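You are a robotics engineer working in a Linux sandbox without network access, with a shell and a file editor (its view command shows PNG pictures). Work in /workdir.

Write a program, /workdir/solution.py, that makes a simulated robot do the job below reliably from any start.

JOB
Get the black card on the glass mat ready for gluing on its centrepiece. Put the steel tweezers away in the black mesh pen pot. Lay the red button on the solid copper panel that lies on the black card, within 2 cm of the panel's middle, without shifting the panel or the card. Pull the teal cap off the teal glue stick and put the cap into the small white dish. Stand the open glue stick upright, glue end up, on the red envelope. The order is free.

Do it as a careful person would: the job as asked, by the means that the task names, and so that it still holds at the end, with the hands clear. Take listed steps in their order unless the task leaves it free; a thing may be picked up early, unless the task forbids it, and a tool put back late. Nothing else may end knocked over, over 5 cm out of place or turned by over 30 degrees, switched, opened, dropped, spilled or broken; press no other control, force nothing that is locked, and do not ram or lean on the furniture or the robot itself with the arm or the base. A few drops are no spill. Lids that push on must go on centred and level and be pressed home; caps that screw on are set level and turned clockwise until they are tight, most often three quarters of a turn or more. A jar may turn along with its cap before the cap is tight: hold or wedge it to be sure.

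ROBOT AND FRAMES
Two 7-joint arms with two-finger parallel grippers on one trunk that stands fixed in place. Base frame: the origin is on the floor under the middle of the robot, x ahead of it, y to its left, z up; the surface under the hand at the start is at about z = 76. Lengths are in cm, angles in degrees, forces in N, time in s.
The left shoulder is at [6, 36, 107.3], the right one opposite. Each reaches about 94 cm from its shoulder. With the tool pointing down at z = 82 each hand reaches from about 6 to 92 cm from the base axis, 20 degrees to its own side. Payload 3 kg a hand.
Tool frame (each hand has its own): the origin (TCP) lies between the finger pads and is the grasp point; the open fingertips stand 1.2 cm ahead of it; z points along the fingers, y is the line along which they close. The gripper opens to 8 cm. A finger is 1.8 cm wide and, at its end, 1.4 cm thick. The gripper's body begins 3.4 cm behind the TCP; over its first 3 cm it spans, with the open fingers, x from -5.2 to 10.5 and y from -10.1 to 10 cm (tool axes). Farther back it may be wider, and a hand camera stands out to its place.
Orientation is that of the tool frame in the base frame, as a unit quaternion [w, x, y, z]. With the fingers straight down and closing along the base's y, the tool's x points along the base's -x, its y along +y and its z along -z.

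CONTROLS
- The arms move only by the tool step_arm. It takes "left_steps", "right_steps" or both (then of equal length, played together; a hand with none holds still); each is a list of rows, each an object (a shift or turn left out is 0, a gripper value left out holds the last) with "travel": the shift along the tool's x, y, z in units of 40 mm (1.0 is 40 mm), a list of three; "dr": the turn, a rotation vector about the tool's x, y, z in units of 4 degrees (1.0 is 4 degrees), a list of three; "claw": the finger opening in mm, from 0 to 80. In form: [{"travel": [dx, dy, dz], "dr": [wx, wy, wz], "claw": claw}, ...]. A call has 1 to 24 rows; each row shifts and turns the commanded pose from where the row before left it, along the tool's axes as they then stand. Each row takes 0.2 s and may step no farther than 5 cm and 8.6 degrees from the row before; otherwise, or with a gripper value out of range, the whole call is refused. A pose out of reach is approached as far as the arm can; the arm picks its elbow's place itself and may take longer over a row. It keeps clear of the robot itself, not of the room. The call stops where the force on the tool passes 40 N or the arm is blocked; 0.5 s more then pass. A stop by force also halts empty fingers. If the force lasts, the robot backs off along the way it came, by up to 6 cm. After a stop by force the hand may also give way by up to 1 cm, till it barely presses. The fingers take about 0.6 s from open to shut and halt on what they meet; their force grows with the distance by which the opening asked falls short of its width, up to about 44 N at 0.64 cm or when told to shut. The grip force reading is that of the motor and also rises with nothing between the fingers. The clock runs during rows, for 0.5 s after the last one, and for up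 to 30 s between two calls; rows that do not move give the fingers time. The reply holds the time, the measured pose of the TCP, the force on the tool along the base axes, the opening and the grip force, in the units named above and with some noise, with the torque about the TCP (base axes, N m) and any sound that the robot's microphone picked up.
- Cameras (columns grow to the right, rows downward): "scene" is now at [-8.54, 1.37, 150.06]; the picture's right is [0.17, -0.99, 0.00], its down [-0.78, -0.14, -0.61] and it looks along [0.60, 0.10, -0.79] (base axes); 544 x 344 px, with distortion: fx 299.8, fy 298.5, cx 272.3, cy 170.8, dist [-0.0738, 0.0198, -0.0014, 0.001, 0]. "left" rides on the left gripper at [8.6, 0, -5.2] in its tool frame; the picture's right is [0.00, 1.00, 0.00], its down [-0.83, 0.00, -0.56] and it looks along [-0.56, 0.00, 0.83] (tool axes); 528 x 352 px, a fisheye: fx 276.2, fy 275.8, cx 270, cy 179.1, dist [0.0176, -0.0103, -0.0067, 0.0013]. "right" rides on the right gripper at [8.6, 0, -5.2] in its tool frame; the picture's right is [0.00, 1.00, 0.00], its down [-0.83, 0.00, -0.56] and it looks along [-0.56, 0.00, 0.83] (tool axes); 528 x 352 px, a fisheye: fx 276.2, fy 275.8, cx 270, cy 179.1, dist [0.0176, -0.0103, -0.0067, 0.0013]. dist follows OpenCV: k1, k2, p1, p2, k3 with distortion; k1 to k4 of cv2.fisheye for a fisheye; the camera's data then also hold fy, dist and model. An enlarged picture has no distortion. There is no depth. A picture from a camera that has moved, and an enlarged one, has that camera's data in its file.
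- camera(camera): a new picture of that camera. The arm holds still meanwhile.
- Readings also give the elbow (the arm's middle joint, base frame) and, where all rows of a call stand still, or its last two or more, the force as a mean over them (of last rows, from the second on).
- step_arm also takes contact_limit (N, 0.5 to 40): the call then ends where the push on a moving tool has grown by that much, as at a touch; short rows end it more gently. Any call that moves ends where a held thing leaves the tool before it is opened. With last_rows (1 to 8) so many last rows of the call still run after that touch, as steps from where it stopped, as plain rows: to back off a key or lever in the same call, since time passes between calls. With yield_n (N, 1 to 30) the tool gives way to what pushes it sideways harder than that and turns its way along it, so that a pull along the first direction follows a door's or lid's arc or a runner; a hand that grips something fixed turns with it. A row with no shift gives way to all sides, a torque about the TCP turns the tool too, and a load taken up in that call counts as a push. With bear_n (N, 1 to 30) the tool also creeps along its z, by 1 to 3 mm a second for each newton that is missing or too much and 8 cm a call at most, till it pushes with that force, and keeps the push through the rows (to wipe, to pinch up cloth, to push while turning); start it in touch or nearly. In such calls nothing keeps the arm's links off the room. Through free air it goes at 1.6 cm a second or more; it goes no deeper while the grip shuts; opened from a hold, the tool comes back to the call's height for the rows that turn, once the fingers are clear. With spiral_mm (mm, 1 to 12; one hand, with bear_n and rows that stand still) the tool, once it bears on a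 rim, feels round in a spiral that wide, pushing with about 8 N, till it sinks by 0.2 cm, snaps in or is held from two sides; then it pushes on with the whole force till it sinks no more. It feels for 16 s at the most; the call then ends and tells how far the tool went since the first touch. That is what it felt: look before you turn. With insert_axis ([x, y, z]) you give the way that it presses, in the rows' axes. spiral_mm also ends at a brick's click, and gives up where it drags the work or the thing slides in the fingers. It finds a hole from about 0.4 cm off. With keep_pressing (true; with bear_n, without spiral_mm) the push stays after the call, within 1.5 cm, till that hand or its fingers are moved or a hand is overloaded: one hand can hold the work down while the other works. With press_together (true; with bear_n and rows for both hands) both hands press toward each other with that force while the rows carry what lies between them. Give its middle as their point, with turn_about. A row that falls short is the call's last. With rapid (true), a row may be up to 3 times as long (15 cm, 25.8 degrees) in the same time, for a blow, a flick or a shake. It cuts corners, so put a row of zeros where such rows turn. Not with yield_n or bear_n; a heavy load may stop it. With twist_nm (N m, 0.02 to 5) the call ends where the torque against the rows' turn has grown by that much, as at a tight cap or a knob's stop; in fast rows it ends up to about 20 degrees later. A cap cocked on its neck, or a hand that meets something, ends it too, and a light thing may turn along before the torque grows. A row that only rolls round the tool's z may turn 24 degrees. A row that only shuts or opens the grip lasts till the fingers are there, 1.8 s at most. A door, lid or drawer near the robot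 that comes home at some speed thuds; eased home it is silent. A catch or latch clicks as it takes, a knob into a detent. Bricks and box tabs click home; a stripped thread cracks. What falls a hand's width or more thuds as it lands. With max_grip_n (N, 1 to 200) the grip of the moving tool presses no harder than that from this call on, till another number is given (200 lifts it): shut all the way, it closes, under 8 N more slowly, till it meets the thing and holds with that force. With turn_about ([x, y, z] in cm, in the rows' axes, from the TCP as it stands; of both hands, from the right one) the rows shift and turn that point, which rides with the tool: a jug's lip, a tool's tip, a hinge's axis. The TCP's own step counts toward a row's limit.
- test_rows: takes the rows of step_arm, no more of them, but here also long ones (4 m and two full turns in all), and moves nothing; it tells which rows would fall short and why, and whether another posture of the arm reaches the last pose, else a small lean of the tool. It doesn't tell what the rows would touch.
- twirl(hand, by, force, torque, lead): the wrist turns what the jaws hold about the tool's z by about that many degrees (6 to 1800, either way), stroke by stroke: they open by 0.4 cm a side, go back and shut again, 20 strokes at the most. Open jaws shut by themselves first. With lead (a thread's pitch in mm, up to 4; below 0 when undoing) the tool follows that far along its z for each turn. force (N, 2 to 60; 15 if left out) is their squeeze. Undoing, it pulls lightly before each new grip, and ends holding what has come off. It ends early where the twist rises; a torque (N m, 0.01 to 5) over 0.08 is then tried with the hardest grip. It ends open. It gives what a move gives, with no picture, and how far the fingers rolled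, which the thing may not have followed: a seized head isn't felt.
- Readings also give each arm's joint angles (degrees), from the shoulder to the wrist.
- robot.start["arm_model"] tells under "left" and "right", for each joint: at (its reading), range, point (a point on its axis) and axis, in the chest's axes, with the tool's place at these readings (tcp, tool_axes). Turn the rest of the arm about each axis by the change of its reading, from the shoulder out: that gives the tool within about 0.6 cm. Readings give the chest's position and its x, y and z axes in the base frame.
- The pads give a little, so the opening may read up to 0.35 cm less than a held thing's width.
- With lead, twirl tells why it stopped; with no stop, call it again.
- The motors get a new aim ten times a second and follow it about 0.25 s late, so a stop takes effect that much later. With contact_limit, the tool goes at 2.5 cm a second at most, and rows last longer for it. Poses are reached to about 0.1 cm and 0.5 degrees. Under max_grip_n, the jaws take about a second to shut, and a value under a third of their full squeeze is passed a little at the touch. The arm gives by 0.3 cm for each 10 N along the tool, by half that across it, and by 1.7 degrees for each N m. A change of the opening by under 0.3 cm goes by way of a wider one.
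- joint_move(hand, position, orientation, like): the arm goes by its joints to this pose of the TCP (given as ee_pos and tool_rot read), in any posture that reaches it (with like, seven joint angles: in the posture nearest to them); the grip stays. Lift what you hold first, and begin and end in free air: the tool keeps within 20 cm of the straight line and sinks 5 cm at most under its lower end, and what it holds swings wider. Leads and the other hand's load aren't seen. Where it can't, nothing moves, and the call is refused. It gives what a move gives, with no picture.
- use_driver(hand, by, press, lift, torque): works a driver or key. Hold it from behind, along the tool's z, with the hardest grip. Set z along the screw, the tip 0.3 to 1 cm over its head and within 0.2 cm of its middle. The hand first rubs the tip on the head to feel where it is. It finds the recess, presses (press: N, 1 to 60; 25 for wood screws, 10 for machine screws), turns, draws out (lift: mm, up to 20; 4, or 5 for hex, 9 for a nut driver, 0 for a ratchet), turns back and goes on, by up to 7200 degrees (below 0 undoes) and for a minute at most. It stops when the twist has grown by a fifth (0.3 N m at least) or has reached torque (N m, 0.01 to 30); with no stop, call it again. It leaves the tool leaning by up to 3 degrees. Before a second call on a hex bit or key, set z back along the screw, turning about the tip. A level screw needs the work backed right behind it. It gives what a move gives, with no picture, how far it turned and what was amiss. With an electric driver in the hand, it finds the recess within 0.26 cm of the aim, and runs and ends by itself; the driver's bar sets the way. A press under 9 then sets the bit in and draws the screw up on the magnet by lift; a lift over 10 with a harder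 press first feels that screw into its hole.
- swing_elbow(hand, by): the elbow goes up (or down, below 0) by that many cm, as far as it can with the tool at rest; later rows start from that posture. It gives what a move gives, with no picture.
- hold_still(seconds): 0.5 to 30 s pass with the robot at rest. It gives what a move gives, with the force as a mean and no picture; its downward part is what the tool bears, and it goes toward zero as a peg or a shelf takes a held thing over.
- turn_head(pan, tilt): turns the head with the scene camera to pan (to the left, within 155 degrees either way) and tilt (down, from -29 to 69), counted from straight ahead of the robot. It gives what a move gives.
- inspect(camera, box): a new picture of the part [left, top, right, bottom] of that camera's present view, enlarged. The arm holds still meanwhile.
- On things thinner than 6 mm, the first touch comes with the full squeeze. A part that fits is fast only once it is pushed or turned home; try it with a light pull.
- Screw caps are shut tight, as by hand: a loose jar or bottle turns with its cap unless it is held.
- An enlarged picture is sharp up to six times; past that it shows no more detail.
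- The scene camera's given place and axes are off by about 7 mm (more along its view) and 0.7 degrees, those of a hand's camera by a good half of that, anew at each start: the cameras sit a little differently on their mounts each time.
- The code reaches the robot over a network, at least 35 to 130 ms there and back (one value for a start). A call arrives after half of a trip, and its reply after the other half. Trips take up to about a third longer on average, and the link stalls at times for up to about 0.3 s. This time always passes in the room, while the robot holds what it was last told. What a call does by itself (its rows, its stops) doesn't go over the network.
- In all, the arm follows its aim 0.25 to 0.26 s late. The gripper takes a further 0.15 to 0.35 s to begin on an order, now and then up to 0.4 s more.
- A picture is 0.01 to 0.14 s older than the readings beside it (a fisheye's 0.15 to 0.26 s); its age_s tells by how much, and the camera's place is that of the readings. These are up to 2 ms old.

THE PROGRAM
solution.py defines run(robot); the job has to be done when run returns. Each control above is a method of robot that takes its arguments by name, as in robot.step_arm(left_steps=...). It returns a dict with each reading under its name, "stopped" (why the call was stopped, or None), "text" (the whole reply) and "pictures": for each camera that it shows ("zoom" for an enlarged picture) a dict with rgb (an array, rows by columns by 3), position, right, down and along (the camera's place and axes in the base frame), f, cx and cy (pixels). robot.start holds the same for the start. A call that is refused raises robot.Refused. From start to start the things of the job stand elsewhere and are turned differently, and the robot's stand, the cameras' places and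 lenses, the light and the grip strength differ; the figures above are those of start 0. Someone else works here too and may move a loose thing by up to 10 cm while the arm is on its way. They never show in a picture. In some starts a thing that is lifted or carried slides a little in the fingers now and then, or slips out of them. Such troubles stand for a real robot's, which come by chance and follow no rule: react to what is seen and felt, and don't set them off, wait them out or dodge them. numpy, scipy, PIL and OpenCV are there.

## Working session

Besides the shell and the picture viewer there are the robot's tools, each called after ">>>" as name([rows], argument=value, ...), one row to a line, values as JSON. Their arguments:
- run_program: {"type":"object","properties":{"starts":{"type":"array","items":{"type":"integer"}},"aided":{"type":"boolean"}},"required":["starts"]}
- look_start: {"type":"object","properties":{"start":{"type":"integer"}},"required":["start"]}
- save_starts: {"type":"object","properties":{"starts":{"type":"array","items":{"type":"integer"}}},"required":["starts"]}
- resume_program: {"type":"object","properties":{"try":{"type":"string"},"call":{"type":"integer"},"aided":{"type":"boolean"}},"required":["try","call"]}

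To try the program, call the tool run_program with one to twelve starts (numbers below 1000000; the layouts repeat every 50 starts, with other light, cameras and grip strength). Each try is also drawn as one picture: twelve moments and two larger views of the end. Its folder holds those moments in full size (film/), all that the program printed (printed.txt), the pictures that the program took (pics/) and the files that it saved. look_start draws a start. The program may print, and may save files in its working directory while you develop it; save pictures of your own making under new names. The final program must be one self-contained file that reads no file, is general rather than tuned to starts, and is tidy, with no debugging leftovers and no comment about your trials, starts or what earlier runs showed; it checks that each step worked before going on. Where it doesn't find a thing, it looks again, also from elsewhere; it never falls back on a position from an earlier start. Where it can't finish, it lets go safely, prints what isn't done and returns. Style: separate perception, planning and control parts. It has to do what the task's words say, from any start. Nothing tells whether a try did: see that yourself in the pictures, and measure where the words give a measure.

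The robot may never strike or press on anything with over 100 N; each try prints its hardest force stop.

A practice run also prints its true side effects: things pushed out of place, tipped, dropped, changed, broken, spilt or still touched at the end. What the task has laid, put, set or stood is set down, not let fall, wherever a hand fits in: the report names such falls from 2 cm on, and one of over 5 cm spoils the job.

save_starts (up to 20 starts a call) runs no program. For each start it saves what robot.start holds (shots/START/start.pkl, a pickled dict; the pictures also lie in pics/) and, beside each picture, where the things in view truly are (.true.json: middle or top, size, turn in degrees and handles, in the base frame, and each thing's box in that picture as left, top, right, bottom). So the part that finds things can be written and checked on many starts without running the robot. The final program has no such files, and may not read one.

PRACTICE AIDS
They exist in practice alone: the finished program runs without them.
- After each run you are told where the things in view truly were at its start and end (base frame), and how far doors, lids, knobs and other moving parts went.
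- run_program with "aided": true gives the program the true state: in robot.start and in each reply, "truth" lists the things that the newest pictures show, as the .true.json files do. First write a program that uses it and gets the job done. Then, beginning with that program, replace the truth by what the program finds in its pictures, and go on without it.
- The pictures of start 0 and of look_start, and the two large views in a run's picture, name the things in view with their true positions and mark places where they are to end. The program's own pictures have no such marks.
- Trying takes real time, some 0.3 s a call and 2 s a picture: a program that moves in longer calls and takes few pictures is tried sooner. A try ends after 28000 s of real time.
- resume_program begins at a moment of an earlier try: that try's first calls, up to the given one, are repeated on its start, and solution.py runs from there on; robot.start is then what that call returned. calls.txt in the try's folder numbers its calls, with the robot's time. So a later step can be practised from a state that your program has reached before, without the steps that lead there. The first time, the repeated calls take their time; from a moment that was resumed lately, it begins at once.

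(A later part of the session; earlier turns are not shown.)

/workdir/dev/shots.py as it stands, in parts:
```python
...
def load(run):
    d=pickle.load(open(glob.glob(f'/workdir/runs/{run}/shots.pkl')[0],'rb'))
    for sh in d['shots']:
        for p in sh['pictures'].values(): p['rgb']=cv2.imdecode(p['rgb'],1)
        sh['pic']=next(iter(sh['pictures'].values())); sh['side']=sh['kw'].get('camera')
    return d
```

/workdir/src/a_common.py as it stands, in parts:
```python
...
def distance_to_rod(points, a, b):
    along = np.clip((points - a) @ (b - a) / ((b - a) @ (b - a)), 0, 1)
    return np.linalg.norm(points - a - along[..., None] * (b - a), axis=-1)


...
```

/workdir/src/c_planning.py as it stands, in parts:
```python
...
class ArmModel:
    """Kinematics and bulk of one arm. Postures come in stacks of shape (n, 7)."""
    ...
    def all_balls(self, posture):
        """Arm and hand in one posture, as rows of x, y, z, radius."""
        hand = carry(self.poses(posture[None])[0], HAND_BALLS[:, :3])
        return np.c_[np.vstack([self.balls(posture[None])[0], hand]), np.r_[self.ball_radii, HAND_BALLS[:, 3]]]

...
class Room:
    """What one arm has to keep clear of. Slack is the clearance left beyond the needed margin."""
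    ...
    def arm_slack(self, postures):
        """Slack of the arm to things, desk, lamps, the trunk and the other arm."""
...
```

>>> run_program(starts=[417,426,402,405,408,411,419,424], aided=true)

```text
start 417: the program ran to its end; ended at 608 s after 261 calls; force stops 0; side effects: none; picture: runs/033_start417/film.png
truly, at the start (base frame, cm): steel craft tweezers middle [86.6, -12.2, 76.8], turned -122.0 degrees; pen pot middle [38.2, -16.4, 80.9], turned 162.0 degrees; button middle [57.7, 23.4, 76.2], turned -178.0 degrees; copper spacer panel middle [68.7, 9.5, 76.6], turned -93.0 degrees; glue stick middle [55.0, -18.0, 80.3], turned -90.0 degrees; small dish middle [69.6, -15.2, 77.7], turned 34.0 degrees; red envelope middle [46.0, 35.4, 76.0], turned -133.0 degrees; glue stick cap middle [55.0, -18.0, 84.1], turned -90.0 degrees; yellow gel pen cap middle [35.0, -14.8, 86.8], turned 162.0 degrees; red gel pen cap middle [34.6, -15.8, 86.7], turned 162.0 degrees; yellow gel pen middle [37.7, -15.7, 82.3], turned 162.0 degrees; red gel pen middle [37.3, -16.7, 82.3], turned 162.0 degrees; white background panel middle [71.5, -30.0, 76.0], turned -92.0 degrees; black card panel middle [68.7, 9.7, 76.5], turned -94.0 degrees
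truly, at the end (base frame, cm): steel craft tweezers middle [39.7, -17.1, 81.5], turned 66.0 degrees; pen pot middle [38.2, -16.4, 80.9], turned 162.0 degrees; button middle [68.6, 9.5, 76.8], turned 148.0 degrees; copper spacer panel middle [68.7, 9.5, 76.6], turned -93.0 degrees; glue stick middle [45.9, 35.6, 80.4], turned 120.0 degrees; small dish middle [69.6, -15.2, 77.7], turned 34.0 degrees; red envelope middle [46.0, 35.4, 76.0], turned -133.0 degrees; craft glue bottle middle [52.7, -62.0, 77.5], turned -90.0 degrees; red gel pen cap middle [34.7, -15.9, 86.8], turned 162.0 degrees; cream card base middle [67.5, -45.5, 76.0], turned -88.0 degrees; yellow gel pen cap middle [34.9, -14.9, 86.7], turned 159.0 degrees; tweezer leg middle [39.5, -17.0, 82.0], turned to -0.0 degrees (shut 0.0, open 4.0); red gel pen middle [37.4, -16.7, 82.3], turned 162.0 degrees; white insert paper middle [69.0, -65.5, 76.0]; yellow gel pen middle [37.6, -15.7, 82.2], turned 159.0 degrees; ruler middle [61.5, 82.0, 76.1], turned -89.0 degrees
truly, parts that move: tweezer leg turns from 0 (shut) to 4 (open) degrees: -0 at the start, -0 to 0.3 on the way, -0 at the end; sliding press bed slides from 0 (shut) to 170 (open) mm: 0 at the start, 0 to 0 on the way, 0 at the end; press crank turns from 0 (shut) to 360 (open) degrees: 0 at the start, 0 to 0 on the way, 0 at the end
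[27] things have changed on the way to the button; planning anew
[36] holding the button
[37] !! forced slip of button  [64.4 11.5 79.3]
[39] setback: the button slipped out of the fingers
[69] holding the button
[79] set the button down
[95] !! forced slip of tweezers  [ 86.6 -12.3  84.4]
[97] setback: the tweezers slipped out of the fingers
[133] holding the tweezers
[163] set the tweezers down
[173] !! forced slip of stick capped [ 54.8 -18.4  82.3]
[175] setback: the stick slipped out of the fingers
[205] holding the stick
[218] pulled the cap off
[227] set the stick down
[238] set the cap down
[261] done: the button on the middle of the copper panel
[261] done: the tweezers in the pen pot
[261] done: the open glue stick upright on the envelope
[261] done: the cap in the dish
[261] cpu 177.1

start 426: the program ran to its end; ended at 676 s after 288 calls; force stops 0; side effects: none; picture: runs/033_start426/film.png
truly, at the start (base frame, cm): steel craft tweezers middle [76.6, -7.2, 76.8], turned -122.0 degrees; pen pot middle [31.9, -20.1, 80.9], turned 56.0 degrees; button middle [36.3, 12.0, 76.2], turned -126.0 degrees; copper spacer panel middle [58.7, 14.5, 76.6], turned -93.0 degrees; glue stick middle [45.0, -13.0, 80.3], turned -90.0 degrees; small dish middle [59.8, -8.8, 77.7], turned -175.0 degrees; red envelope middle [39.8, 33.3, 76.0], turned -103.0 degrees; yellow gel pen cap middle [34.3, -17.4, 86.8], turned 56.0 degrees; red gel pen cap middle [33.4, -16.8, 86.7], turned 56.0 degrees; glue stick cap middle [45.0, -13.0, 84.1], turned -90.0 degrees; yellow gel pen middle [32.8, -19.8, 82.3], turned 56.0 degrees; red gel pen middle [31.8, -19.2, 82.3], turned 56.0 degrees; short lamp head middle [70.8, -22.5, 133.6], turned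 to 0.0 degrees (shut -60.0, open 60.0); white background panel middle [61.5, -25.0, 76.0], turned -92.0 degrees; black card panel middle [58.7, 14.7, 76.5], turned -94.0 degrees; long lamp head middle [75.3, 45.1, 133.6], turned to 0.0 degrees (shut -60.0, open 60.0)
truly, at the end (base frame, cm): steel craft tweezers middle [32.1, -21.4, 81.4], turned 14.0 degrees; pen pot middle [31.9, -20.1, 80.9], turned 56.0 degrees; button middle [58.6, 14.6, 76.8], turned -180.0 degrees; copper spacer panel middle [58.7, 14.5, 76.6], turned -93.0 degrees; glue stick middle [39.9, 33.4, 80.4], turned 120.0 degrees; small dish middle [59.8, -8.8, 77.7], turned -175.0 degrees; red envelope middle [39.8, 33.3, 76.0], turned -103.0 degrees; craft glue bottle middle [42.7, -57.0, 77.5], turned -90.0 degrees; white insert paper middle [59.0, -60.5, 76.0]; cream card base middle [57.5, -40.5, 76.0], turned -88.0 degrees; tweezer leg middle [32.1, -21.3, 81.9], turned to -0.0 degrees (shut 0.0, open 4.0); yellow gel pen middle [32.5, -19.7, 82.2], turned 46.0 degrees; yellow gel pen cap middle [34.1, -17.2, 86.7], turned 46.0 degrees; red gel pen middle [31.7, -19.2, 82.2], turned 49.0 degrees; red gel pen cap middle [33.3, -16.8, 86.7], turned 49.0 degrees; sliding press bed middle [69.4, 65.0, 81.3], slid to 0.0 (shut 0.0, open 17.0)
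truly, parts that move: short lamp head turns from -60 (shut) to 60 (open) degrees: 0 at the start, 0 to 0 on the way, 0 at the end; long lamp head turns from -60 (shut) to 60 (open) degrees: 0 at the start, 0 to 0 on the way, 0 at the end; sliding press bed slides from 0 (shut) to 170 (open) mm: 0 at the start, 0 to 0 on the way, 0 at the end; tweezer leg turns from 0 (shut) to 4 (open) degrees: -0 at the start, -0 to 0.1 on the way, -0 at the end; press crank turns from 0 (shut) to 360 (open) degrees: 0 at the start, 0 to 0 on the way, 0 at the end
[30] holding the button
[31] !! forced slip of button  [56.5 14.2 79.5]
[33] setback: the button slipped out of the fingers
[64] holding the button
[74] set the button down
[85] things have changed on the way to the tweezers; planning anew
[94] !! forced slip of tweezers  [75.7 -9.9 83.1]
[96] setback: the tweezers slipped out of the fingers
[128] holding the tweezers
[157] set the tweezers down
[168] !! forced slip of stick capped [ 45.1 -13.1  82. ]
[170] setback: the stick slipped out of the fingers
[200] holding the stick
[212] pulled the cap off
[221] set the stick down
[223] !! forced slip of cap  [59.7 -9.1 90. ]
[224] heard thud
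[225] setback: the cap slipped out of the fingers
[257] holding the cap
[266] set the cap down
[288] done: the button on the middle of the copper panel
[288] done: the tweezers in the pen pot
[288] done: the open glue stick upright on the envelope
[288] done: the cap in the dish
[288] cpu 198.1

start 402: the program ran to its end; ended at 748 s after 302 calls; force stops 0; side effects: none; picture: runs/033_start402/film.png
truly, at the start (base frame, cm): steel craft tweezers middle [71.6, -7.2, 76.8], turned -122.0 degrees; pen pot middle [29.7, 9.5, 80.9], turned -86.0 degrees; button middle [25.4, 27.9, 76.2], turned -116.0 degrees; copper spacer panel middle [53.7, 14.5, 76.6], turned -93.0 degrees; glue stick middle [40.0, -13.0, 80.3], turned -90.0 degrees; small dish middle [58.2, -11.0, 77.7], turned 3.0 degrees; red envelope middle [34.9, 26.0, 76.0], turned -74.0 degrees; glue stick cap middle [40.0, -13.0, 84.1], turned -90.0 degrees; red gel pen cap middle [30.5, 6.0, 86.7], turned -86.0 degrees; yellow gel pen cap middle [29.4, 5.9, 86.8], turned -86.0 degrees; white background panel middle [56.5, -25.0, 76.0], turned -92.0 degrees; cream greeting label middle [65.5, -23.5, 76.0], turned -87.0 degrees; copper art deco frame middle [54.6, 4.6, 76.5], turned -95.0 degrees; red gel pen middle [30.3, 8.8, 82.3], turned -86.0 degrees; yellow gel pen middle [29.2, 8.7, 82.3], turned -86.0 degrees; cream card base middle [52.5, -40.5, 76.0], turned -88.0 degrees
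truly, at the end (base frame, cm): steel craft tweezers middle [31.2, 9.2, 81.4], turned 87.0 degrees; pen pot middle [29.7, 9.5, 80.9], turned -86.0 degrees; button middle [53.9, 14.5, 76.8], turned -162.0 degrees; copper spacer panel middle [53.6, 14.5, 76.6], turned -94.0 degrees; glue stick middle [35.0, 25.9, 80.4], turned -82.0 degrees; small dish middle [58.2, -11.0, 77.7], turned 3.0 degrees; red envelope middle [34.9, 26.0, 76.0], turned -74.0 degrees; craft glue bottle middle [37.7, -57.0, 77.5], turned -90.0 degrees; white insert paper middle [54.0, -60.5, 76.0]; cream card base middle [52.5, -40.5, 76.0], turned -88.0 degrees; sliding press bed middle [64.4, 65.0, 81.3], slid to 0.0 (shut 0.0, open 17.0); press crank middle [72.0, 61.8, 85.1], turned to 0.0 degrees (shut 0.0, open 360.0); lid middle [73.0, -57.0, 81.5], turned -90.0 degrees; ruler middle [46.5, 87.0, 76.1], turned -89.0 degrees; white background panel middle [56.5, -25.0, 76.0], turned -92.0 degrees; gold beads jar middle [73.0, -57.0, 78.9], turned -90.0 degrees
truly, parts that move: sliding press bed slides from 0 (shut) to 170 (open) mm: 0 at the start, 0 to 0 on the way, 0 at the end; press crank turns from 0 (shut) to 360 (open) degrees: 0 at the start, 0 to 0 on the way, 0 at the end; tweezer leg turns from 0 (shut) to 4 (open) degrees: -0 at the start, -0 to 0.4 on the way, -0 at the end
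[23] REFUSED joint_move it found no way there; nothing moved
[27] things have changed on the way to the button; planning anew
[36] holding the button
[37] !! forced slip of button  [49.3 15.6 85.7]
[39] setback: the button slipped out of the fingers
[71] holding the button
[81] set the button down
[93] holding the tweezers
[94] !! forced slip of tweezers  [63.  -3.8 85.1]
[95] heard thud
[96] setback: the tweezers slipped out of the fingers
[118] ~~ survey: tweezers seen [64.75 -3.52 76.78] true [63.7, -3.6, 78.0]; tweezers turn off [0.04 1.   0.  ] yaw -103.0
[121] things have changed on the way to the tweezers; planning anew
[129] holding the tweezers
[135] ~~ tweezers in right off [ 0.24 -0.01 -1.13] tilt 164
[136] ~~ tweezers in right off [ 0.24 -0.01 -1.13] tilt 164
[146] ~~ tweezers in left off [ 1.12 -0.06 -0.03] tilt 104
[149] ~~ tweezers in left off [ 1.22  0.   -0.02] tilt 104
[154] set the tweezers down
[164] holding the stick
[169] ~~ stick in right off [-1.56  0.19  1.62] tilt 2
[170] ~~ stick in right off [-1.56  0.19  1.62] tilt 2
[177] setback: the right hand did not get there (stopped in row 4 (right hand): the held thing left the tool; the commanded pose is now the measured one)
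[180] !! forced slip of stick capped [38.1 26.4 82.3]
[182] setback: the stick slipped out of the fingers
[211] holding the stick
[225] pulled the cap off
[236] set the stick down
[240] !! forced slip of cap  [48.1 19.2 94.4]
[241] heard thud
[242] setback: the cap slipped out of the fingers
[272] holding the cap
[281] set the cap down
[302] done: the button on the middle of the copper panel
[302] done: the tweezers in the pen pot
[302] done: the open glue stick upright on the envelope
[302] done: the cap in the dish
[302] cpu 231.7

start 405: the program ran to its end; ended at 467 s after 193 calls; force stops 0; side effects: glue stick was dropped, not set down; glue stick was let fall 12 cm into its place; picture: runs/033_start405/film.png
truly, at the start (base frame, cm): steel craft tweezers middle [71.6, -2.1, 76.8], turned -122.0 degrees; pen pot middle [36.1, 12.2, 80.9], turned -95.0 degrees; button middle [40.7, 38.5, 76.2], turned 26.0 degrees; copper spacer panel middle [53.7, 19.5, 76.6], turned -93.0 degrees; glue stick middle [40.0, -8.0, 80.3], turned -90.0 degrees; small dish middle [52.1, -4.6, 77.7], turned -14.0 degrees; red envelope middle [30.5, 28.6, 76.0], turned 106.0 degrees; short lamp head middle [65.8, -17.5, 133.6], turned to 0.0 degrees (shut -60.0, open 60.0); long lamp head middle [70.3, 50.2, 133.6], turned to 0.0 degrees (shut -60.0, open 60.0); glue stick cap middle [40.0, -8.0, 84.1], turned -90.0 degrees; red gel pen cap middle [36.3, 8.6, 86.7], turned -95.0 degrees; yellow gel pen cap middle [35.2, 8.7, 86.8], turned -95.0 degrees; clear glue cap middle [67.7, 31.1, 78.1], turned -90.0 degrees; copper offcut middle [71.3, 40.5, 76.6], turned 70.0 degrees; copper art deco frame middle [54.6, 9.6, 76.5], turned -95.0 degrees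; red gel pen middle [36.6, 11.4, 82.3], turned -95.0 degrees
truly, at the end (base frame, cm): steel craft tweezers middle [37.6, 10.0, 82.2], turned 64.0 degrees; pen pot middle [36.1, 12.2, 80.9], turned -95.0 degrees; button middle [53.7, 19.5, 76.8], turned 11.0 degrees; copper spacer panel middle [53.7, 19.5, 76.6], turned -93.0 degrees; glue stick middle [35.9, 19.9, 80.3], turned 180.0 degrees; small dish middle [52.1, -4.6, 77.7], turned -14.0 degrees; red envelope middle [30.5, 28.6, 76.0], turned 106.0 degrees; craft glue bottle middle [37.7, -52.0, 77.5], turned -90.0 degrees; white insert paper middle [54.0, -55.5, 76.0]; cream card base middle [52.5, -35.5, 76.0], turned -88.0 degrees; glue stick cap middle [35.9, 19.9, 84.1], turned 180.0 degrees; sliding press bed middle [64.4, 70.0, 81.3], slid to 0.0 (shut 0.0, open 17.0); press crank middle [72.0, 66.8, 85.1], turned to 0.0 degrees (shut 0.0, open 360.0); lid middle [73.0, -52.0, 81.5], turned -90.0 degrees; gold beads jar middle [73.0, -52.0, 78.9], turned -90.0 degrees; copper offcut middle [71.3, 40.5, 76.6], turned 70.0 degrees
truly, parts that move: short lamp head turns from -60 (shut) to 60 (open) degrees: 0 at the start, 0 to 0 on the way, 0 at the end; long lamp head turns from -60 (shut) to 60 (open) degrees: 0 at the start, 0 to 0 on the way, 0 at the end; sliding press bed slides from 0 (shut) to 170 (open) mm: 0 at the start, 0 to 0 on the way, 0 at the end; press crank turns from 0 (shut) to 360 (open) degrees: 0 at the start, 0 to 0 on the way, 0 at the end; tweezer leg turns from 0 (shut) to 4 (open) degrees: -0 at the start, -0 to 0.2 on the way, -0 at the end
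[31] holding the button
[41] set the button down
[49] things have changed on the way to the tweezers; planning anew
[58] !! forced slip of tweezers  [71.5 -5.4 82.9]
[60] setback: the tweezers slipped out of the fingers
[92] holding the tweezers
[121] set the tweezers down
[131] holding the stick
[132] !! forced slip of stick capped [36.  20.  89.3]
[133] heard thud
[134] setback: the stick slipped out of the fingers
[160] REFUSED joint_move it found no way there; nothing moved
[161] setback: the right hand did not get there (None)
[162] REFUSED joint_move it found no way there; nothing moved
[163] setback: the right hand did not get there (None)
[164] REFUSED joint_move it found no way there; nothing moved
[165] setback: the right hand did not get there (None)
[166] REFUSED joint_move it found no way there; nothing moved
[167] setback: the right hand did not get there (None)
[168] REFUSED joint_move it found no way there; nothing moved
[169] setback: the right hand did not get there (None)
[170] REFUSED joint_move it found no way there; nothing moved
[171] setback: the right hand did not get there (None)
[193] done: the button on the middle of the copper panel
[193] done: the tweezers in the pen pot
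[193] NOT done: the open glue stick upright on the envelope
[193] NOT done: the cap in the dish
[193] cpu 161.9

start 408: the program ran to its end; ended at 469 s after 191 calls; force stops 0; side effects: glue stick tipped; glue stick/cap tipped; glue stick was dropped, not set down; glue stick/cap was dropped, not set down; glue stick was let fall 23 cm into its place; picture: runs/033_start408/film.png
truly, at the start (base frame, cm): steel craft tweezers middle [71.6, -17.2, 76.8], turned -122.0 degrees; pen pot middle [25.4, -10.9, 80.9], turned 54.0 degrees; button middle [23.3, 23.1, 76.2], turned 51.0 degrees; copper spacer panel middle [53.7, 4.5, 76.6], turned -93.0 degrees; glue stick middle [40.0, -23.0, 80.3], turned -90.0 degrees; small dish middle [52.9, -19.7, 77.7], turned -90.0 degrees; red envelope middle [35.4, 8.1, 76.0], turned -95.0 degrees; glue stick cap middle [40.0, -23.0, 84.1], turned -90.0 degrees; yellow gel pen cap middle [27.9, -8.3, 86.8], turned 54.0 degrees; clear glue cap middle [67.7, 16.1, 78.1], turned -90.0 degrees; red gel pen cap middle [27.1, -7.7, 86.7], turned 54.0 degrees; copper offcut middle [71.3, 25.5, 76.6], turned 70.0 degrees; black card panel middle [53.7, 4.7, 76.5], turned -94.0 degrees; copper offcut middle [73.2, 26.6, 76.5], turned 90.0 degrees; glass craft mat middle [64.1, 4.7, 76.2], turned -90.0 degrees; yellow gel pen middle [26.3, -10.6, 82.3], turned 54.0 degrees
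truly, at the end (base frame, cm): steel craft tweezers middle [28.0, -10.7, 82.0], turned -106.0 degrees; pen pot middle [25.4, -10.9, 80.9], turned 54.0 degrees; button middle [53.3, 4.3, 76.8], turned -9.0 degrees; copper spacer panel middle [53.7, 4.5, 76.6], turned -94.0 degrees; glue stick middle [45.1, 54.0, 77.3], turned 90.0 degrees; small dish middle [52.9, -19.7, 77.7], turned -90.0 degrees; red envelope middle [35.4, 8.1, 76.0], turned -95.0 degrees; craft glue bottle middle [37.7, -67.0, 77.5], turned -90.0 degrees; glue stick cap middle [20.8, -57.4, 77.2], turned -22.0 degrees; cream card base middle [52.5, -50.5, 76.0], turned -88.0 degrees; sliding press bed middle [64.4, 55.0, 81.3], slid to 0.0 (shut 0.0, open 17.0); white insert paper middle [54.0, -70.5, 76.0]; ruler middle [46.5, 77.0, 76.1], turned -89.0 degrees; white background panel middle [56.5, -35.0, 76.0], turned -92.0 degrees; red mounting card middle [60.0, 71.5, 76.0], turned -96.0 degrees; press crank middle [72.0, 51.8, 85.1], turned to 0.0 degrees (shut 0.0, open 360.0)
truly, parts that move: sliding press bed slides from 0 (shut) to 170 (open) mm: 0 at the start, 0 to 0 on the way, 0 at the end; press crank turns from 0 (shut) to 360 (open) degrees: 0 at the start, 0 to 0 on the way, 0 at the end; tweezer leg turns from 0 (shut) to 4 (open) degrees: -0 at the start, -0 to 0.1 on the way, -0 at the end
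[29] holding the button
[39] set the button down
[51] holding the tweezers
[52] !! forced slip of tweezers  [ 62.9 -13.8  84.9]
[53] heard thud
[54] setback: the tweezers slipped out of the fingers
[84] holding the tweezers
[106] ~~ tweezers in left off [-0.41 -0.03  0.09] tilt 94
[111] set the tweezers down
[122] holding the stick
[136] pulled the cap off
[138] !! forced slip of cap  [ 36.3 -54.   99.7]
[139] heard thud, thud
[140] setback: the cap slipped out of the fingers
[142] !! forced slip of stick  [40.2 54.  98.5]
[143] heard thud
[144] setback: the stick slipped out of the fingers
[189] the stick is nowhere to be seen
[191] done: the button on the middle of the copper panel
[191] done: the tweezers in the pen pot
[191] NOT done: the open glue stick upright on the envelope
[191] NOT done: the cap in the dish
[191] cpu 166.3

start 411: the program ran to its end; ended at 481 s after 212 calls; force stops 0; side effects: none; picture: runs/033_start411/film.png
truly, at the start (base frame, cm): steel craft tweezers middle [71.6, -7.2, 76.8], turned -122.0 degrees; pen pot middle [25.4, -19.4, 80.9], turned 87.0 degrees; button middle [40.9, 30.4, 76.2], turned 109.0 degrees; copper spacer panel middle [53.7, 14.5, 76.6], turned -93.0 degrees; glue stick middle [40.0, -13.0, 80.3], turned -90.0 degrees; small dish middle [54.8, -7.3, 77.7], turned 178.0 degrees; red envelope middle [28.5, 24.0, 76.0], turned -154.0 degrees; short lamp head middle [65.8, -22.5, 133.6], turned to 0.0 degrees (shut -60.0, open 60.0); glue stick cap middle [40.0, -13.0, 84.1], turned -90.0 degrees; yellow gel pen cap middle [26.1, -15.9, 86.8], turned 87.0 degrees; red gel pen cap middle [25.0, -15.8, 86.7], turned 88.0 degrees; long lamp head middle [70.3, 45.1, 133.6], turned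 to 0.0 degrees (shut -60.0, open 60.0); yellow gel pen middle [26.0, -18.7, 82.3], turned 87.0 degrees; red gel pen middle [24.9, -18.7, 82.3], turned 88.0 degrees; black card panel middle [53.7, 14.7, 76.5], turned -94.0 degrees; white background panel middle [56.5, -25.0, 76.0], turned -92.0 degrees
truly, at the end (base frame, cm): steel craft tweezers middle [26.3, -20.7, 81.4], turned 39.0 degrees; pen pot middle [25.5, -19.4, 80.9], turned 88.0 degrees; button middle [53.7, 14.2, 76.8], turned 74.0 degrees; copper spacer panel middle [53.7, 14.5, 76.6], turned -93.0 degrees; glue stick middle [28.6, 24.2, 80.4], turned 60.0 degrees; small dish middle [54.8, -7.3, 77.7], turned 178.0 degrees; red envelope middle [28.5, 24.0, 76.0], turned -154.0 degrees; craft glue bottle middle [37.7, -57.0, 77.5], turned -90.0 degrees; white insert paper middle [54.0, -60.5, 76.0]; cream card base middle [52.5, -40.5, 76.0], turned -88.0 degrees; sliding press bed middle [64.4, 65.0, 81.3], slid to 0.0 (shut 0.0, open 17.0); tweezer leg middle [26.0, -21.2, 81.6], turned to -0.0 degrees (shut 0.0, open 4.0); press crank middle [72.0, 61.8, 85.1], turned to 0.0 degrees (shut 0.0, open 360.0); yellow gel pen middle [25.9, -18.7, 82.2], turned 86.0 degrees; red gel pen middle [25.0, -18.7, 82.2], turned 88.0 degrees; lid middle [73.0, -57.0, 81.5], turned -90.0 degrees
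truly, parts that move: short lamp head turns from -60 (shut) to 60 (open) degrees: 0 at the start, 0 to 0 on the way, 0 at the end; long lamp head turns from -60 (shut) to 60 (open) degrees: 0 at the start, 0 to 0 on the way, 0 at the end; sliding press bed slides from 0 (shut) to 170 (open) mm: 0 at the start, 0 to 0 on the way, 0 at the end; press crank turns from 0 (shut) to 360 (open) degrees: 0 at the start, 0 to 0 on the way, 0 at the end; tweezer leg turns from 0 (shut) to 4 (open) degrees: -0 at the start, -0 to 0.2 on the way, -0 at the end
[31] holding the button
[41] set the button down
[53] !! forced slip of tweezers  [71.6 -7.1 80.1]
[55] setback: the tweezers slipped out of the fingers
[86] holding the tweezers
[113] set the tweezers down
[124] !! forced slip of stick capped [ 40.1 -13.   83.7]
[126] setback: the stick slipped out of the fingers
[155] holding the stick
[167] pulled the cap off
[176] set the stick down
[188] set the cap down
[212] done: the button on the middle of the copper panel
[212] done: the tweezers in the pen pot
[212] done: the open glue stick upright on the envelope
[212] done: the cap in the dish
[212] cpu 138.5

start 419: the program ran to its end; ended at 566 s after 243 calls; force stops 0; side effects: none; picture: runs/033_start419/film.png
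truly, at the start (base frame, cm): steel craft tweezers middle [71.6, -7.2, 76.8], turned -122.0 degrees; pen pot middle [32.8, -22.4, 80.9], turned 135.0 degrees; button middle [35.6, 35.6, 76.2], turned -1.0 degrees; copper spacer panel middle [53.7, 14.5, 76.6], turned -93.0 degrees; glue stick middle [40.0, -13.0, 80.3], turned -90.0 degrees; small dish middle [57.3, -7.2, 77.7], turned 102.0 degrees; red envelope middle [28.9, 22.2, 76.0], turned 54.0 degrees; glue stick cap middle [40.0, -13.0, 84.1], turned -90.0 degrees; yellow gel pen cap middle [30.7, -19.5, 86.8], turned 135.0 degrees; red gel pen cap middle [29.9, -20.2, 86.7], turned 135.0 degrees; yellow gel pen middle [32.7, -21.5, 82.3], turned 135.0 degrees; red gel pen middle [31.9, -22.3, 82.3], turned 135.0 degrees; short lamp head middle [65.8, -22.5, 133.6], turned to 0.0 degrees (shut -60.0, open 60.0); white background panel middle [56.5, -25.0, 76.0], turned -92.0 degrees; cream greeting label middle [65.5, -23.5, 76.0], turned -87.0 degrees; cream card base middle [52.5, -40.5, 76.0], turned -88.0 degrees
truly, at the end (base frame, cm): steel craft tweezers middle [33.5, -24.0, 81.6], turned -156.0 degrees; pen pot middle [32.8, -22.4, 80.9], turned 135.0 degrees; button middle [53.7, 14.7, 76.8], turned -26.0 degrees; copper spacer panel middle [53.6, 14.6, 76.6], turned -94.0 degrees; glue stick middle [29.2, 22.4, 80.4], turned 30.0 degrees; small dish middle [57.3, -7.2, 77.7], turned 102.0 degrees; red envelope middle [28.9, 22.2, 76.0], turned 54.0 degrees; craft glue bottle middle [37.7, -57.0, 77.5], turned -90.0 degrees; white insert paper middle [54.0, -60.5, 76.0]; cream card base middle [52.5, -40.5, 76.0], turned -88.0 degrees; tweezer leg middle [33.8, -23.6, 81.8], turned to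 -0.0 degrees (shut 0.0, open 4.0); sliding press bed middle [64.4, 65.0, 81.3], slid to 0.0 (shut 0.0, open 17.0); red gel pen middle [31.9, -22.2, 82.2], turned 136.0 degrees; red gel pen cap middle [30.0, -20.2, 86.7], turned 136.0 degrees; yellow gel pen middle [32.7, -21.5, 82.3], turned 135.0 degrees; yellow gel pen cap middle [30.7, -19.5, 86.8], turned 135.0 degrees
truly, parts that move: short lamp head turns from -60 (shut) to 60 (open) degrees: 0 at the start, 0 to 0 on the way, 0 at the end; sliding press bed slides from 0 (shut) to 170 (open) mm: 0 at the start, 0 to 0 on the way, 0 at the end; press crank turns from 0 (shut) to 360 (open) degrees: 0 at the start, 0 to 0 on the way, 0 at the end; tweezer leg turns from 0 (shut) to 4 (open) degrees: -0 at the start, -0 to 0.1 on the way, -0 at the end
[30] holding the button
[31] !! forced slip of button  [49.  19.8 79.6]
[33] setback: the button slipped out of the fingers
[64] holding the button
[74] set the button down
[86] holding the tweezers
[103] !! forced slip of tweezers  [ 30.8 -23.6  97. ]
[104] heard thud
[105] setback: the tweezers slipped out of the fingers
[133] holding the stick
[146] pulled the cap off
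[148] ~~ stick in left off [ 0.66 -0.08 -0.51] tilt 0
[148] ~~ cap in right off [ 0.8  -0.06 -0.46] tilt 0
[150] ~~ stick in left off [ 0.59 -0.01 -0.56] tilt 0
[150] ~~ cap in right off [ 0.79 -0.05 -0.45] tilt 0
[155] ~~ cap in right off [ 0.8  -0.07 -0.46] tilt 0
[155] set the stick down
[159] !! forced slip of cap  [52.5 -1.8 91.3]
[160] heard thud
[161] setback: the cap slipped out of the fingers
[188] things have changed on the way to the cap; planning anew
[193] ~~ look: cap seen [52.06 -1.19 78.15] true [52.8, -1.9, 78.1]
[193] things have changed on the way to the cap; planning anew
[201] things have changed on the way to the cap; planning anew
[212] holding the cap
[221] set the cap down
[243] done: the button on the middle of the copper panel
[243] done: the tweezers in the pen pot
[243] done: the open glue stick upright on the envelope
[243] done: the cap in the dish
[243] cpu 154.9

start 424: the program ran to its end; ended at 827 s after 357 calls; force stops 0; side effects: none; picture: runs/033_start424/film.png
truly, at the start (base frame, cm): steel craft tweezers middle [71.6, -2.2, 76.8], turned -122.0 degrees; pen pot middle [40.6, -17.3, 80.9], turned -129.0 degrees; button middle [29.7, 18.6, 76.2], turned -51.0 degrees; copper spacer panel middle [53.7, 19.5, 76.6], turned -93.0 degrees; glue stick middle [40.0, -8.0, 80.3], turned -90.0 degrees; small dish middle [57.3, -5.0, 77.7], turned 96.0 degrees; red envelope middle [35.6, 30.5, 76.0], turned -116.0 degrees; red gel pen cap middle [38.8, -20.4, 86.7], turned -129.0 degrees; yellow gel pen cap middle [38.0, -19.8, 86.8], turned -129.0 degrees; glue stick cap middle [40.0, -8.0, 84.1], turned -90.0 degrees; red gel pen middle [40.6, -18.2, 82.3], turned -129.0 degrees; yellow gel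 pen middle [39.7, -17.5, 82.3], turned -129.0 degrees; white background panel middle [56.5, -20.0, 76.0], turned -92.0 degrees; clear glue cap middle [67.7, 31.1, 78.1], turned -90.0 degrees; cream greeting label middle [65.5, -18.5, 76.0], turned -87.0 degrees; copper tree base middle [73.0, 26.0, 76.6], turned -63.0 degrees
truly, at the end (base frame, cm): steel craft tweezers middle [40.9, -19.9, 82.1], turned 26.0 degrees; pen pot middle [40.6, -17.3, 80.9], turned -129.0 degrees; button middle [53.8, 19.5, 76.8], turned -104.0 degrees; copper spacer panel middle [53.7, 19.5, 76.6], turned -94.0 degrees; glue stick middle [35.5, 30.8, 80.4], turned -53.0 degrees; small dish middle [57.3, -5.0, 77.7], turned 96.0 degrees; red envelope middle [35.6, 30.5, 76.0], turned -116.0 degrees; craft glue bottle middle [37.7, -52.0, 77.5], turned -90.0 degrees; white insert paper middle [54.0, -55.5, 76.0]; cream card base middle [52.5, -35.5, 76.0], turned -88.0 degrees; red gel pen cap middle [38.7, -20.4, 86.7], turned -130.0 degrees; yellow gel pen cap middle [37.9, -19.7, 86.8], turned -128.0 degrees; sliding press bed middle [64.4, 70.0, 81.3], slid to 0.0 (shut 0.0, open 17.0); tweezer leg middle [40.8, -19.6, 82.5], turned to -0.0 degrees (shut 0.0, open 4.0); press crank middle [72.0, 66.8, 85.1], turned to 0.0 degrees (shut 0.0, open 360.0); red gel pen middle [40.5, -18.2, 82.2], turned -130.0 degrees
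truly, parts that move: sliding press bed slides from 0 (shut) to 170 (open) mm: 0 at the start, 0 to 0 on the way, 0 at the end; press crank turns from 0 (shut) to 360 (open) degrees: 0 at the start, 0 to 0 on the way, 0 at the end; tweezer leg turns from 0 (shut) to 4 (open) degrees: -0 at the start, -0 to 0.2 on the way, -0 at the end
[30] holding the button
[31] !! forced slip of button  [51.2 19.5 79.5]
[33] setback: the button slipped out of the fingers
[64] holding the button
[74] set the button down
[86] holding the tweezers
[102] !! forced slip of tweezers  [ 43.6 -10.6  97. ]
[103] heard thud, thud
[104] setback: the tweezers slipped out of the fingers
[154] ~~ look: tweezers seen [ 52.41 -13.24  76.28] true [52.9, -13.4, 76.3]
[160] holding the tweezers
[166] ~~ tweezers in right off [ 0.06 -0.08  0.64] tilt 30
[167] ~~ tweezers in right off [ 0.06 -0.08  0.64] tilt 30
[178] ~~ tweezers in left off [-0.57  0.04  0.41] tilt 90
[181] ~~ tweezers in left off [-0.54 -0.04  0.38] tilt 90
[186] set the tweezers down
[197] !! forced slip of stick capped [40.2 -8.  79.4]
[199] setback: the stick slipped out of the fingers
[225] ~~ look: stick seen [42.01  0.74 77.25] true [42.5, 0.9, 77.5]
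[227] ~~ look: stick seen [41.81  0.69 77.25] true [42.5, 0.9, 77.5]
[230] holding the stick
[235] ~~ stick in right off [ 0.47 -0.03 -0.46] tilt 4
[237] ~~ stick in right off [ 0.55 -0.05 -0.48] tilt 4
[242] set the stick down
[250] holding the stick
[262] pulled the cap off
[271] set the stick down
[274] !! forced slip of cap  [52.4 -0.4 91.4]
[275] heard thud
[276] setback: the cap slipped out of the fingers
[303] things have changed on the way to the cap; planning anew
[308] things have changed on the way to the cap; planning anew
[316] holding the cap
[320] things have changed on the way to the dish; planning anew
[325] things have changed on the way to the dish; planning anew
[335] set the cap down
[357] done: the button on the middle of the copper panel
[357] done: the tweezers in the pen pot
[357] done: the open glue stick upright on the envelope
[357] done: the cap in the dish
[357] cpu 225.6
```

```bash
cd /workdir; grep -v locate runs/033_start405/calls.log | sed -n 152,176p | cut -c1-300; echo; for d in runs/02[5-9]_* runs/03[0-2]_*; do [ -f $d/calls.log ] && grep -E "\[3[56]\.[0-9]+, -?5[34]\.[0-9]+, (99|100)\.[0-9]+\] gap (2\.[2-6]|0\.|1\.[0-4])" $d/calls.log | head -1 | sed "s|^|$d |" | cut -c1-160; done; ls -d runs/02[5-9]_* runs/03[0-2]_* | wc -l
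```

```text
152 t=357.8 joint_move travel><genexpr>>_swing>swing right [35.95, -8.04, 98.99] gap 7.98 F [1.1, -0.7, 0.6] J [26, -18, 17, 150, 7, 47, 38]  
153 t=357.8 camera work>survey>tour>take
154 t=361.1 joint_move travel><genexpr>>_swing>swing right [40.81, -7.55, 99.27] gap 7.98 F [1.1, -0.3, -0.1] J [27, -11, 12, 143, 3, 48, -54]  
155 t=364.0 joint_move travel><genexpr>>_swing>swing right [45.99, -8.04, 99.01] gap 7.98 F [0.1, 0.1, 0.1] J [26, -4, 8, 136, 1, 48, -146]  
156 t=364.0 camera work>survey>tour>take
157 t=385.4 step_arm work>pick>home_in>open right [45.99, -8.04, 98.99] gap 4.99 F [0.0, 0.1, -0.5] J [26, -4, 8, 136, 1, 48, -146]  
158 t=387.6 joint_move travel><genexpr>>_swing>swing right [35.24, 1.58, 96.26] gap 4.99 F [-0.3, 0.2, 0.5] J [38, 6, 20, 127, -18, 66, -90]  
159 t=389.3 joint_move travel><genexpr>>_swing>swing right [36.14, 14.88, 96.27] gap 4.99 F [0.0, -0.2, -0.2] J [52, 29, 17, 95, -28, 84, -63]  
160 joint_move REFUSED it found no way there; nothing moved
161 t=392.1 step_arm go_to>swing>travel>move right [34.01, 21.47, 94.45] gap 4.99 F [-0.1, 0.5, -0.1] J [38, 58, 57, 72, -64, 112, -33]  
162 joint_move REFUSED it found no way there; nothing moved
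163 t=396.5 step_arm go_to>swing>travel>move right [34.02, 21.47, 94.47] gap 4.99 F [-0.1, -0.3, 0.3] J [38, 58, 57, 72, -64, 112, -33]  
164 joint_move REFUSED it found no way there; nothing moved
165 t=401.1 step_arm go_to>swing>travel>move right [34.02, 21.46, 94.47] gap 4.99 F [-0.1, -0.3, 0.4] J [38, 58, 57, 72, -64, 112, -33]  
166 joint_move REFUSED it found no way there; nothing moved
167 t=405.7 step_arm go_to>swing>travel>move right [34.02, 21.47, 94.47] gap 4.99 F [0.3, 0.1, 0.1] J [38, 58, 57, 72, -64, 112, -33]  
168 joint_move REFUSED it found no way there; nothing moved
169 t=410.6 step_arm go_to>swing>travel>move right [34.02, 21.46, 94.47] gap 4.99 F [-0.1, -0.2, -1.3] J [38, 58, 57, 72, -64, 112, -33]  
170 joint_move REFUSED it found no way there; nothing moved
171 t=415.6 step_arm go_to>swing>travel>move right [34.02, 21.47, 94.47] gap 4.99 F [0.1, -1.1, -0.7] J [38, 58, 57, 72, -64, 112, -33]  
172 t=417.6 joint_move travel><genexpr>>_swing>swing right [53.32, -18.55, 98.21] gap 4.99 F [0.5, -0.2, 0.6] J [7, 13, 25, 116, -34, 81, -30]  
173 t=420.4 joint_move travel><genexpr>>_swing>swing right [36.09, -53.92, 99.98] gap 4.99 F [0.2, -0.5, -0.5] J [-24, -30, -8, 159, -5, 51, -27]  
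174 t=422.2 joint_move travel><genexpr>>_swing>swing left [53.07, 21.89, 98.99] gap 8.0 F [0.0, -0.5, 0.2] J [8, -4, 8, 136, 0, 48, 17]  
175 t=422.2 camera work>survey>tour>take
176 t=424.2 joint_move travel><genexpr>>_swing>swing left [36.03, 21.93, 99.0] gap 8.0 F [-0.4, 0.9, 0.3] J [15, -33, 11, 163, 8, 50, 18]  

runs/031_start315 104 t=230.8 joint_move swing>travel><genexpr>>swing right [35.93, -54.02, 100.02] gap 2.43 F [0.4, 0.5, -0.4] J [-23, -30, -8, 160, -5, 51, -2
runs/031_start318 105 t=244.8 joint_move swing>travel><genexpr>>swing right [36.05, -54.0, 99.97] gap 2.44 F [0.7, 0.6, 0.3] J [-24, -30, -8, 159, -5, 51, -27] 
runs/031_start322 101 t=230.6 joint_move swing>travel><genexpr>>swing left [36.02, 54.02, 100.04] gap 2.37 F [0.3, -0.5, 0.2] J [-23, -30, -8, 159, -6, 51, -26]
runs/031_start351 89 t=211.6 joint_move swing>travel><genexpr>>swing right [35.97, -53.97, 99.97] gap 0.0 F [-1.6, -0.1, 0.3] J [-23, -30, -8, 160, -5, 50, -27]
24ls: cannot access 'runs/02[5-9]_*': No such file or directory
```

```bash
cd /workdir; grep -h -B1 -A1 "REFUSED" <(for d in runs/0[123]*; do [ -f $d/calls.log ] && grep -v locate $d/calls.log | sed "s|^|$(basename $d) |"; done) | cut -c1-210 | grep -v -E "032_start417|033_start405" | head -80
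```

```text
010_start21 113 t=209.1 joint_move home_in>go_to>swing>swing left [12.67, 10.88, 96.9] gap 2.39 F [0.4, 0.0, -0.8] J [52, -13, 30, 148, -4, 88, -23]  
010_start21 114 joint_move REFUSED it found no way there; nothing moved
010_start21 115 t=213.8 step_arm go_to>swing>swing>move left [20.82, -4.8, 97.06] gap 2.39 F [-0.8, 0.2, -0.4] J [-16, -44, 104, 131, -18, 72, -57]  
010_start21 116 joint_move REFUSED it found no way there; nothing moved
010_start21 117 t=217.2 step_arm go_to>swing>swing>move left [20.84, -4.77, 97.02] gap 2.39 F [1.1, 0.0, -0.1] J [-16, -44, 104, 131, -18, 72, -57]  
010_start21 118 joint_move REFUSED it found no way there; nothing moved
010_start21 119 t=220.3 step_arm go_to>swing>swing>move left [20.84, -4.77, 97.02] gap 2.39 F [0.2, 0.0, -0.4] J [-16, -44, 104, 131, -18, 72, -57]  
010_start21 120 joint_move REFUSED it found no way there; nothing moved
010_start21 121 t=223.6 step_arm go_to>swing>swing>move left [20.84, -4.77, 97.02] gap 2.39 F [1.2, 0.6, -1.2] J [-16, -44, 104, 131, -18, 72, -57]  
010_start21 122 t=228.7 joint_move home_in>go_to>swing>swing left [18.57, -7.81, 107.54] gap 2.39 F [0.7, 0.2, 0.1] J [27, -7, 63, 127, -40, 84, -39]  
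010_start21 123 joint_move REFUSED it found no way there; nothing moved
010_start21 124 t=230.4 step_arm go_to>swing>swing>move left [20.03, -8.19, 100.03] gap 2.39 F [-0.3, 0.4, -0.7] J [31, 14, 62, 125, -53, 93, -27]  
--
011_start12 23 t=63.5 joint_move home_in>go_to>swing>swing right [36.03, 6.23, 96.31] gap 4.19 F [-1.4, -0.5, -0.3] J [39, 12, 18, 119, -9, 66, -165]  
011_start12 24 joint_move REFUSED it found no way there; nothing moved
011_start12 25 t=68.6 step_arm pick>home_in>go_to>move right [22.3, 15.59, 89.57] gap 4.19 F [0.1, 0.4, -1.7] J [36, 38, 45, 102, -30, 84, -176]  
--
011_start21 107 t=247.3 joint_move home_in>go_to>swing>swing left [20.86, -17.31, 96.78] gap 2.39 F [-0.3, 0.2, -0.2] J [42, 28, 18, 105, 43, 88, 12]  
011_start21 108 joint_move REFUSED it found no way there; nothing moved
011_start21 109 t=251.3 step_arm put_in_place>home_in>go_to>move left [33.74, -4.57, 88.4] gap 2.39 F [-0.2, -0.8, 0.2] J [37, 45, 8, 90, 24, 109, 24]  
--
012_start2 22 t=57.4 step_arm work>pick>home_in>open right [46.04, -7.97, 99.0] gap 4.19 F [0.0, 0.3, 0.5] J [26, -4, 9, 136, 1, 48, -146]  
012_start2 23 joint_move REFUSED it found no way there; nothing moved
012_start2 24 t=62.1 step_arm go_to>swing>travel>move right [25.42, 28.14, 91.19] gap 4.19 F [-1.1, -0.3, -0.7] J [43, 37, 35, 98, -25, 54, -92]  
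--
016_start16 24 t=64.3 step_arm work>pick>home_in>open right [45.98, -7.95, 99.02] gap 4.19 F [-0.7, -0.1, -0.2] J [29, -4, 6, 136, 1, 48, -146]  
016_start16 25 joint_move REFUSED it found no way there; nothing moved
016_start16 26 t=70.0 step_arm go_to>swing>travel>move right [25.32, 29.82, 91.3] gap 4.19 F [0.5, 0.0, 0.3] J [36, 45, 48, 92, -37, 60, -86]  
--
--
033_start402 22 t=67.8 step_arm work>pick>home_in>open right [46.0, -8.01, 99.0] gap 4.17 F [-0.4, -0.3, 0.0] J [29, -4, 6, 136, 1, 48, -146]  
033_start402 23 joint_move REFUSED it found no way there; nothing moved
033_start402 24 t=72.7 step_arm go_to>swing>travel>move right [25.3, 27.81, 91.29] gap 4.17 F [-0.1, 0.4, 0.2] J [44, 36, 34, 98, -24, 53, -92]  
--
```

```bash
cd /workdir; cat > dev/t50.py <<'E'
from pv import *
np.set_printoptions(precision=1,suppress=True,linewidth=200)
d=load('033_start405'); ch=np.array(d['shots'][0]['state']['chest position']); L,R=(ArmModel(d['arm_model'][s],ch) for s in('left','right'))
for q in ([38,58,57,72,-64,112,-33],[52,29,17,95,-28,84,-63],[44,36,34,98,-24,53,-92],[36,45,48,92,-37,60,-86],[36,38,45,102,-30,84,-176]):
    q=np.array(q,float); a=R.all_balls(q); b=L.all_balls(L.parked)
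    g=np.linalg.norm(a[:,None,:3]-b[:,:3],axis=-1)-a[:,3:]-b[:,3]; i,j=np.unravel_index(g.argmin(),g.shape)
    print(q,'gap to other',g.min().round(1),a[i],b[j],'slack',Room([],R,5,other=b).arm_slack(q[None]),'alone',Room([],R,5).arm_slack(q[None]))
    print('   elbow',a[2:4,:3].mean(0),'wrist',a[12],'to trunk axis',(np.hypot(a[:,0],a[:,1])-a[:,3]).min().round(1),'to left base',(distance_to_rod(a[:,:3],L.shoulder-35*Z,L.shoulder+4*Z)-a[:,3]).min().round(1))
E
dev/py dev/t50.py
```

```text
[ 38.  58.  57.  72. -64. 112. -33.] gap to other 2.0 [ 27.4  35.4 112.6   4.7] [ 31.9  42.8 120.7   5.2] slack [1.] alone [5.7]
   elbow [ 24.7 -12.6 120.2] wrist [ 28.1  26.2 115.    5.6] to trunk axis 17.4 to left base 13.0
[ 52.  29.  17.  95. -28.  84. -63.] gap to other 6.4 [ 31.8  27.  116.6   4.7] [ 27.8  40.7 124.5   5.2] slack [5.4] alone [12.1]
   elbow [ 17.8 -17.  131.1] wrist [ 30.3  17.6 117.3   5.6] to trunk axis 13.0 to left base 19.2
[ 44.  36.  34.  98. -24.  53. -92.] gap to other 5.6 [ 25.4  28.  115.9   4.7] [ 27.8  40.7 124.5   5.2] slack [3.7] alone [3.7]
   elbow [ 20.1 -15.9 128.8] wrist [ 25.   19.2 112.    5.6] to trunk axis 14.3 to left base 14.6
[ 36.  45.  48.  92. -37.  60. -86.] gap to other 4.0 [ 24.8  30.  116.1   4.7] [ 27.8  40.7 124.5   5.2] slack [2.3] alone [2.3]
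   elbow [ 23.6 -15.6 125.7] wrist [ 25.5  21.3 112.3   5.6] to trunk axis 16.8 to left base 13.3
[  36.   38.   45.  102.  -30.   84. -176.] gap to other 9.9 [ 22.9  27.7 110.4   4.7] [ 27.8  40.7 124.5   5.2] slack [3.1] alone [3.1]
   elbow [ 22.  -17.1 128.6] wrist [ 23.5  18.2 111.6   5.6] to trunk axis 13.9 to left base 14.1
```

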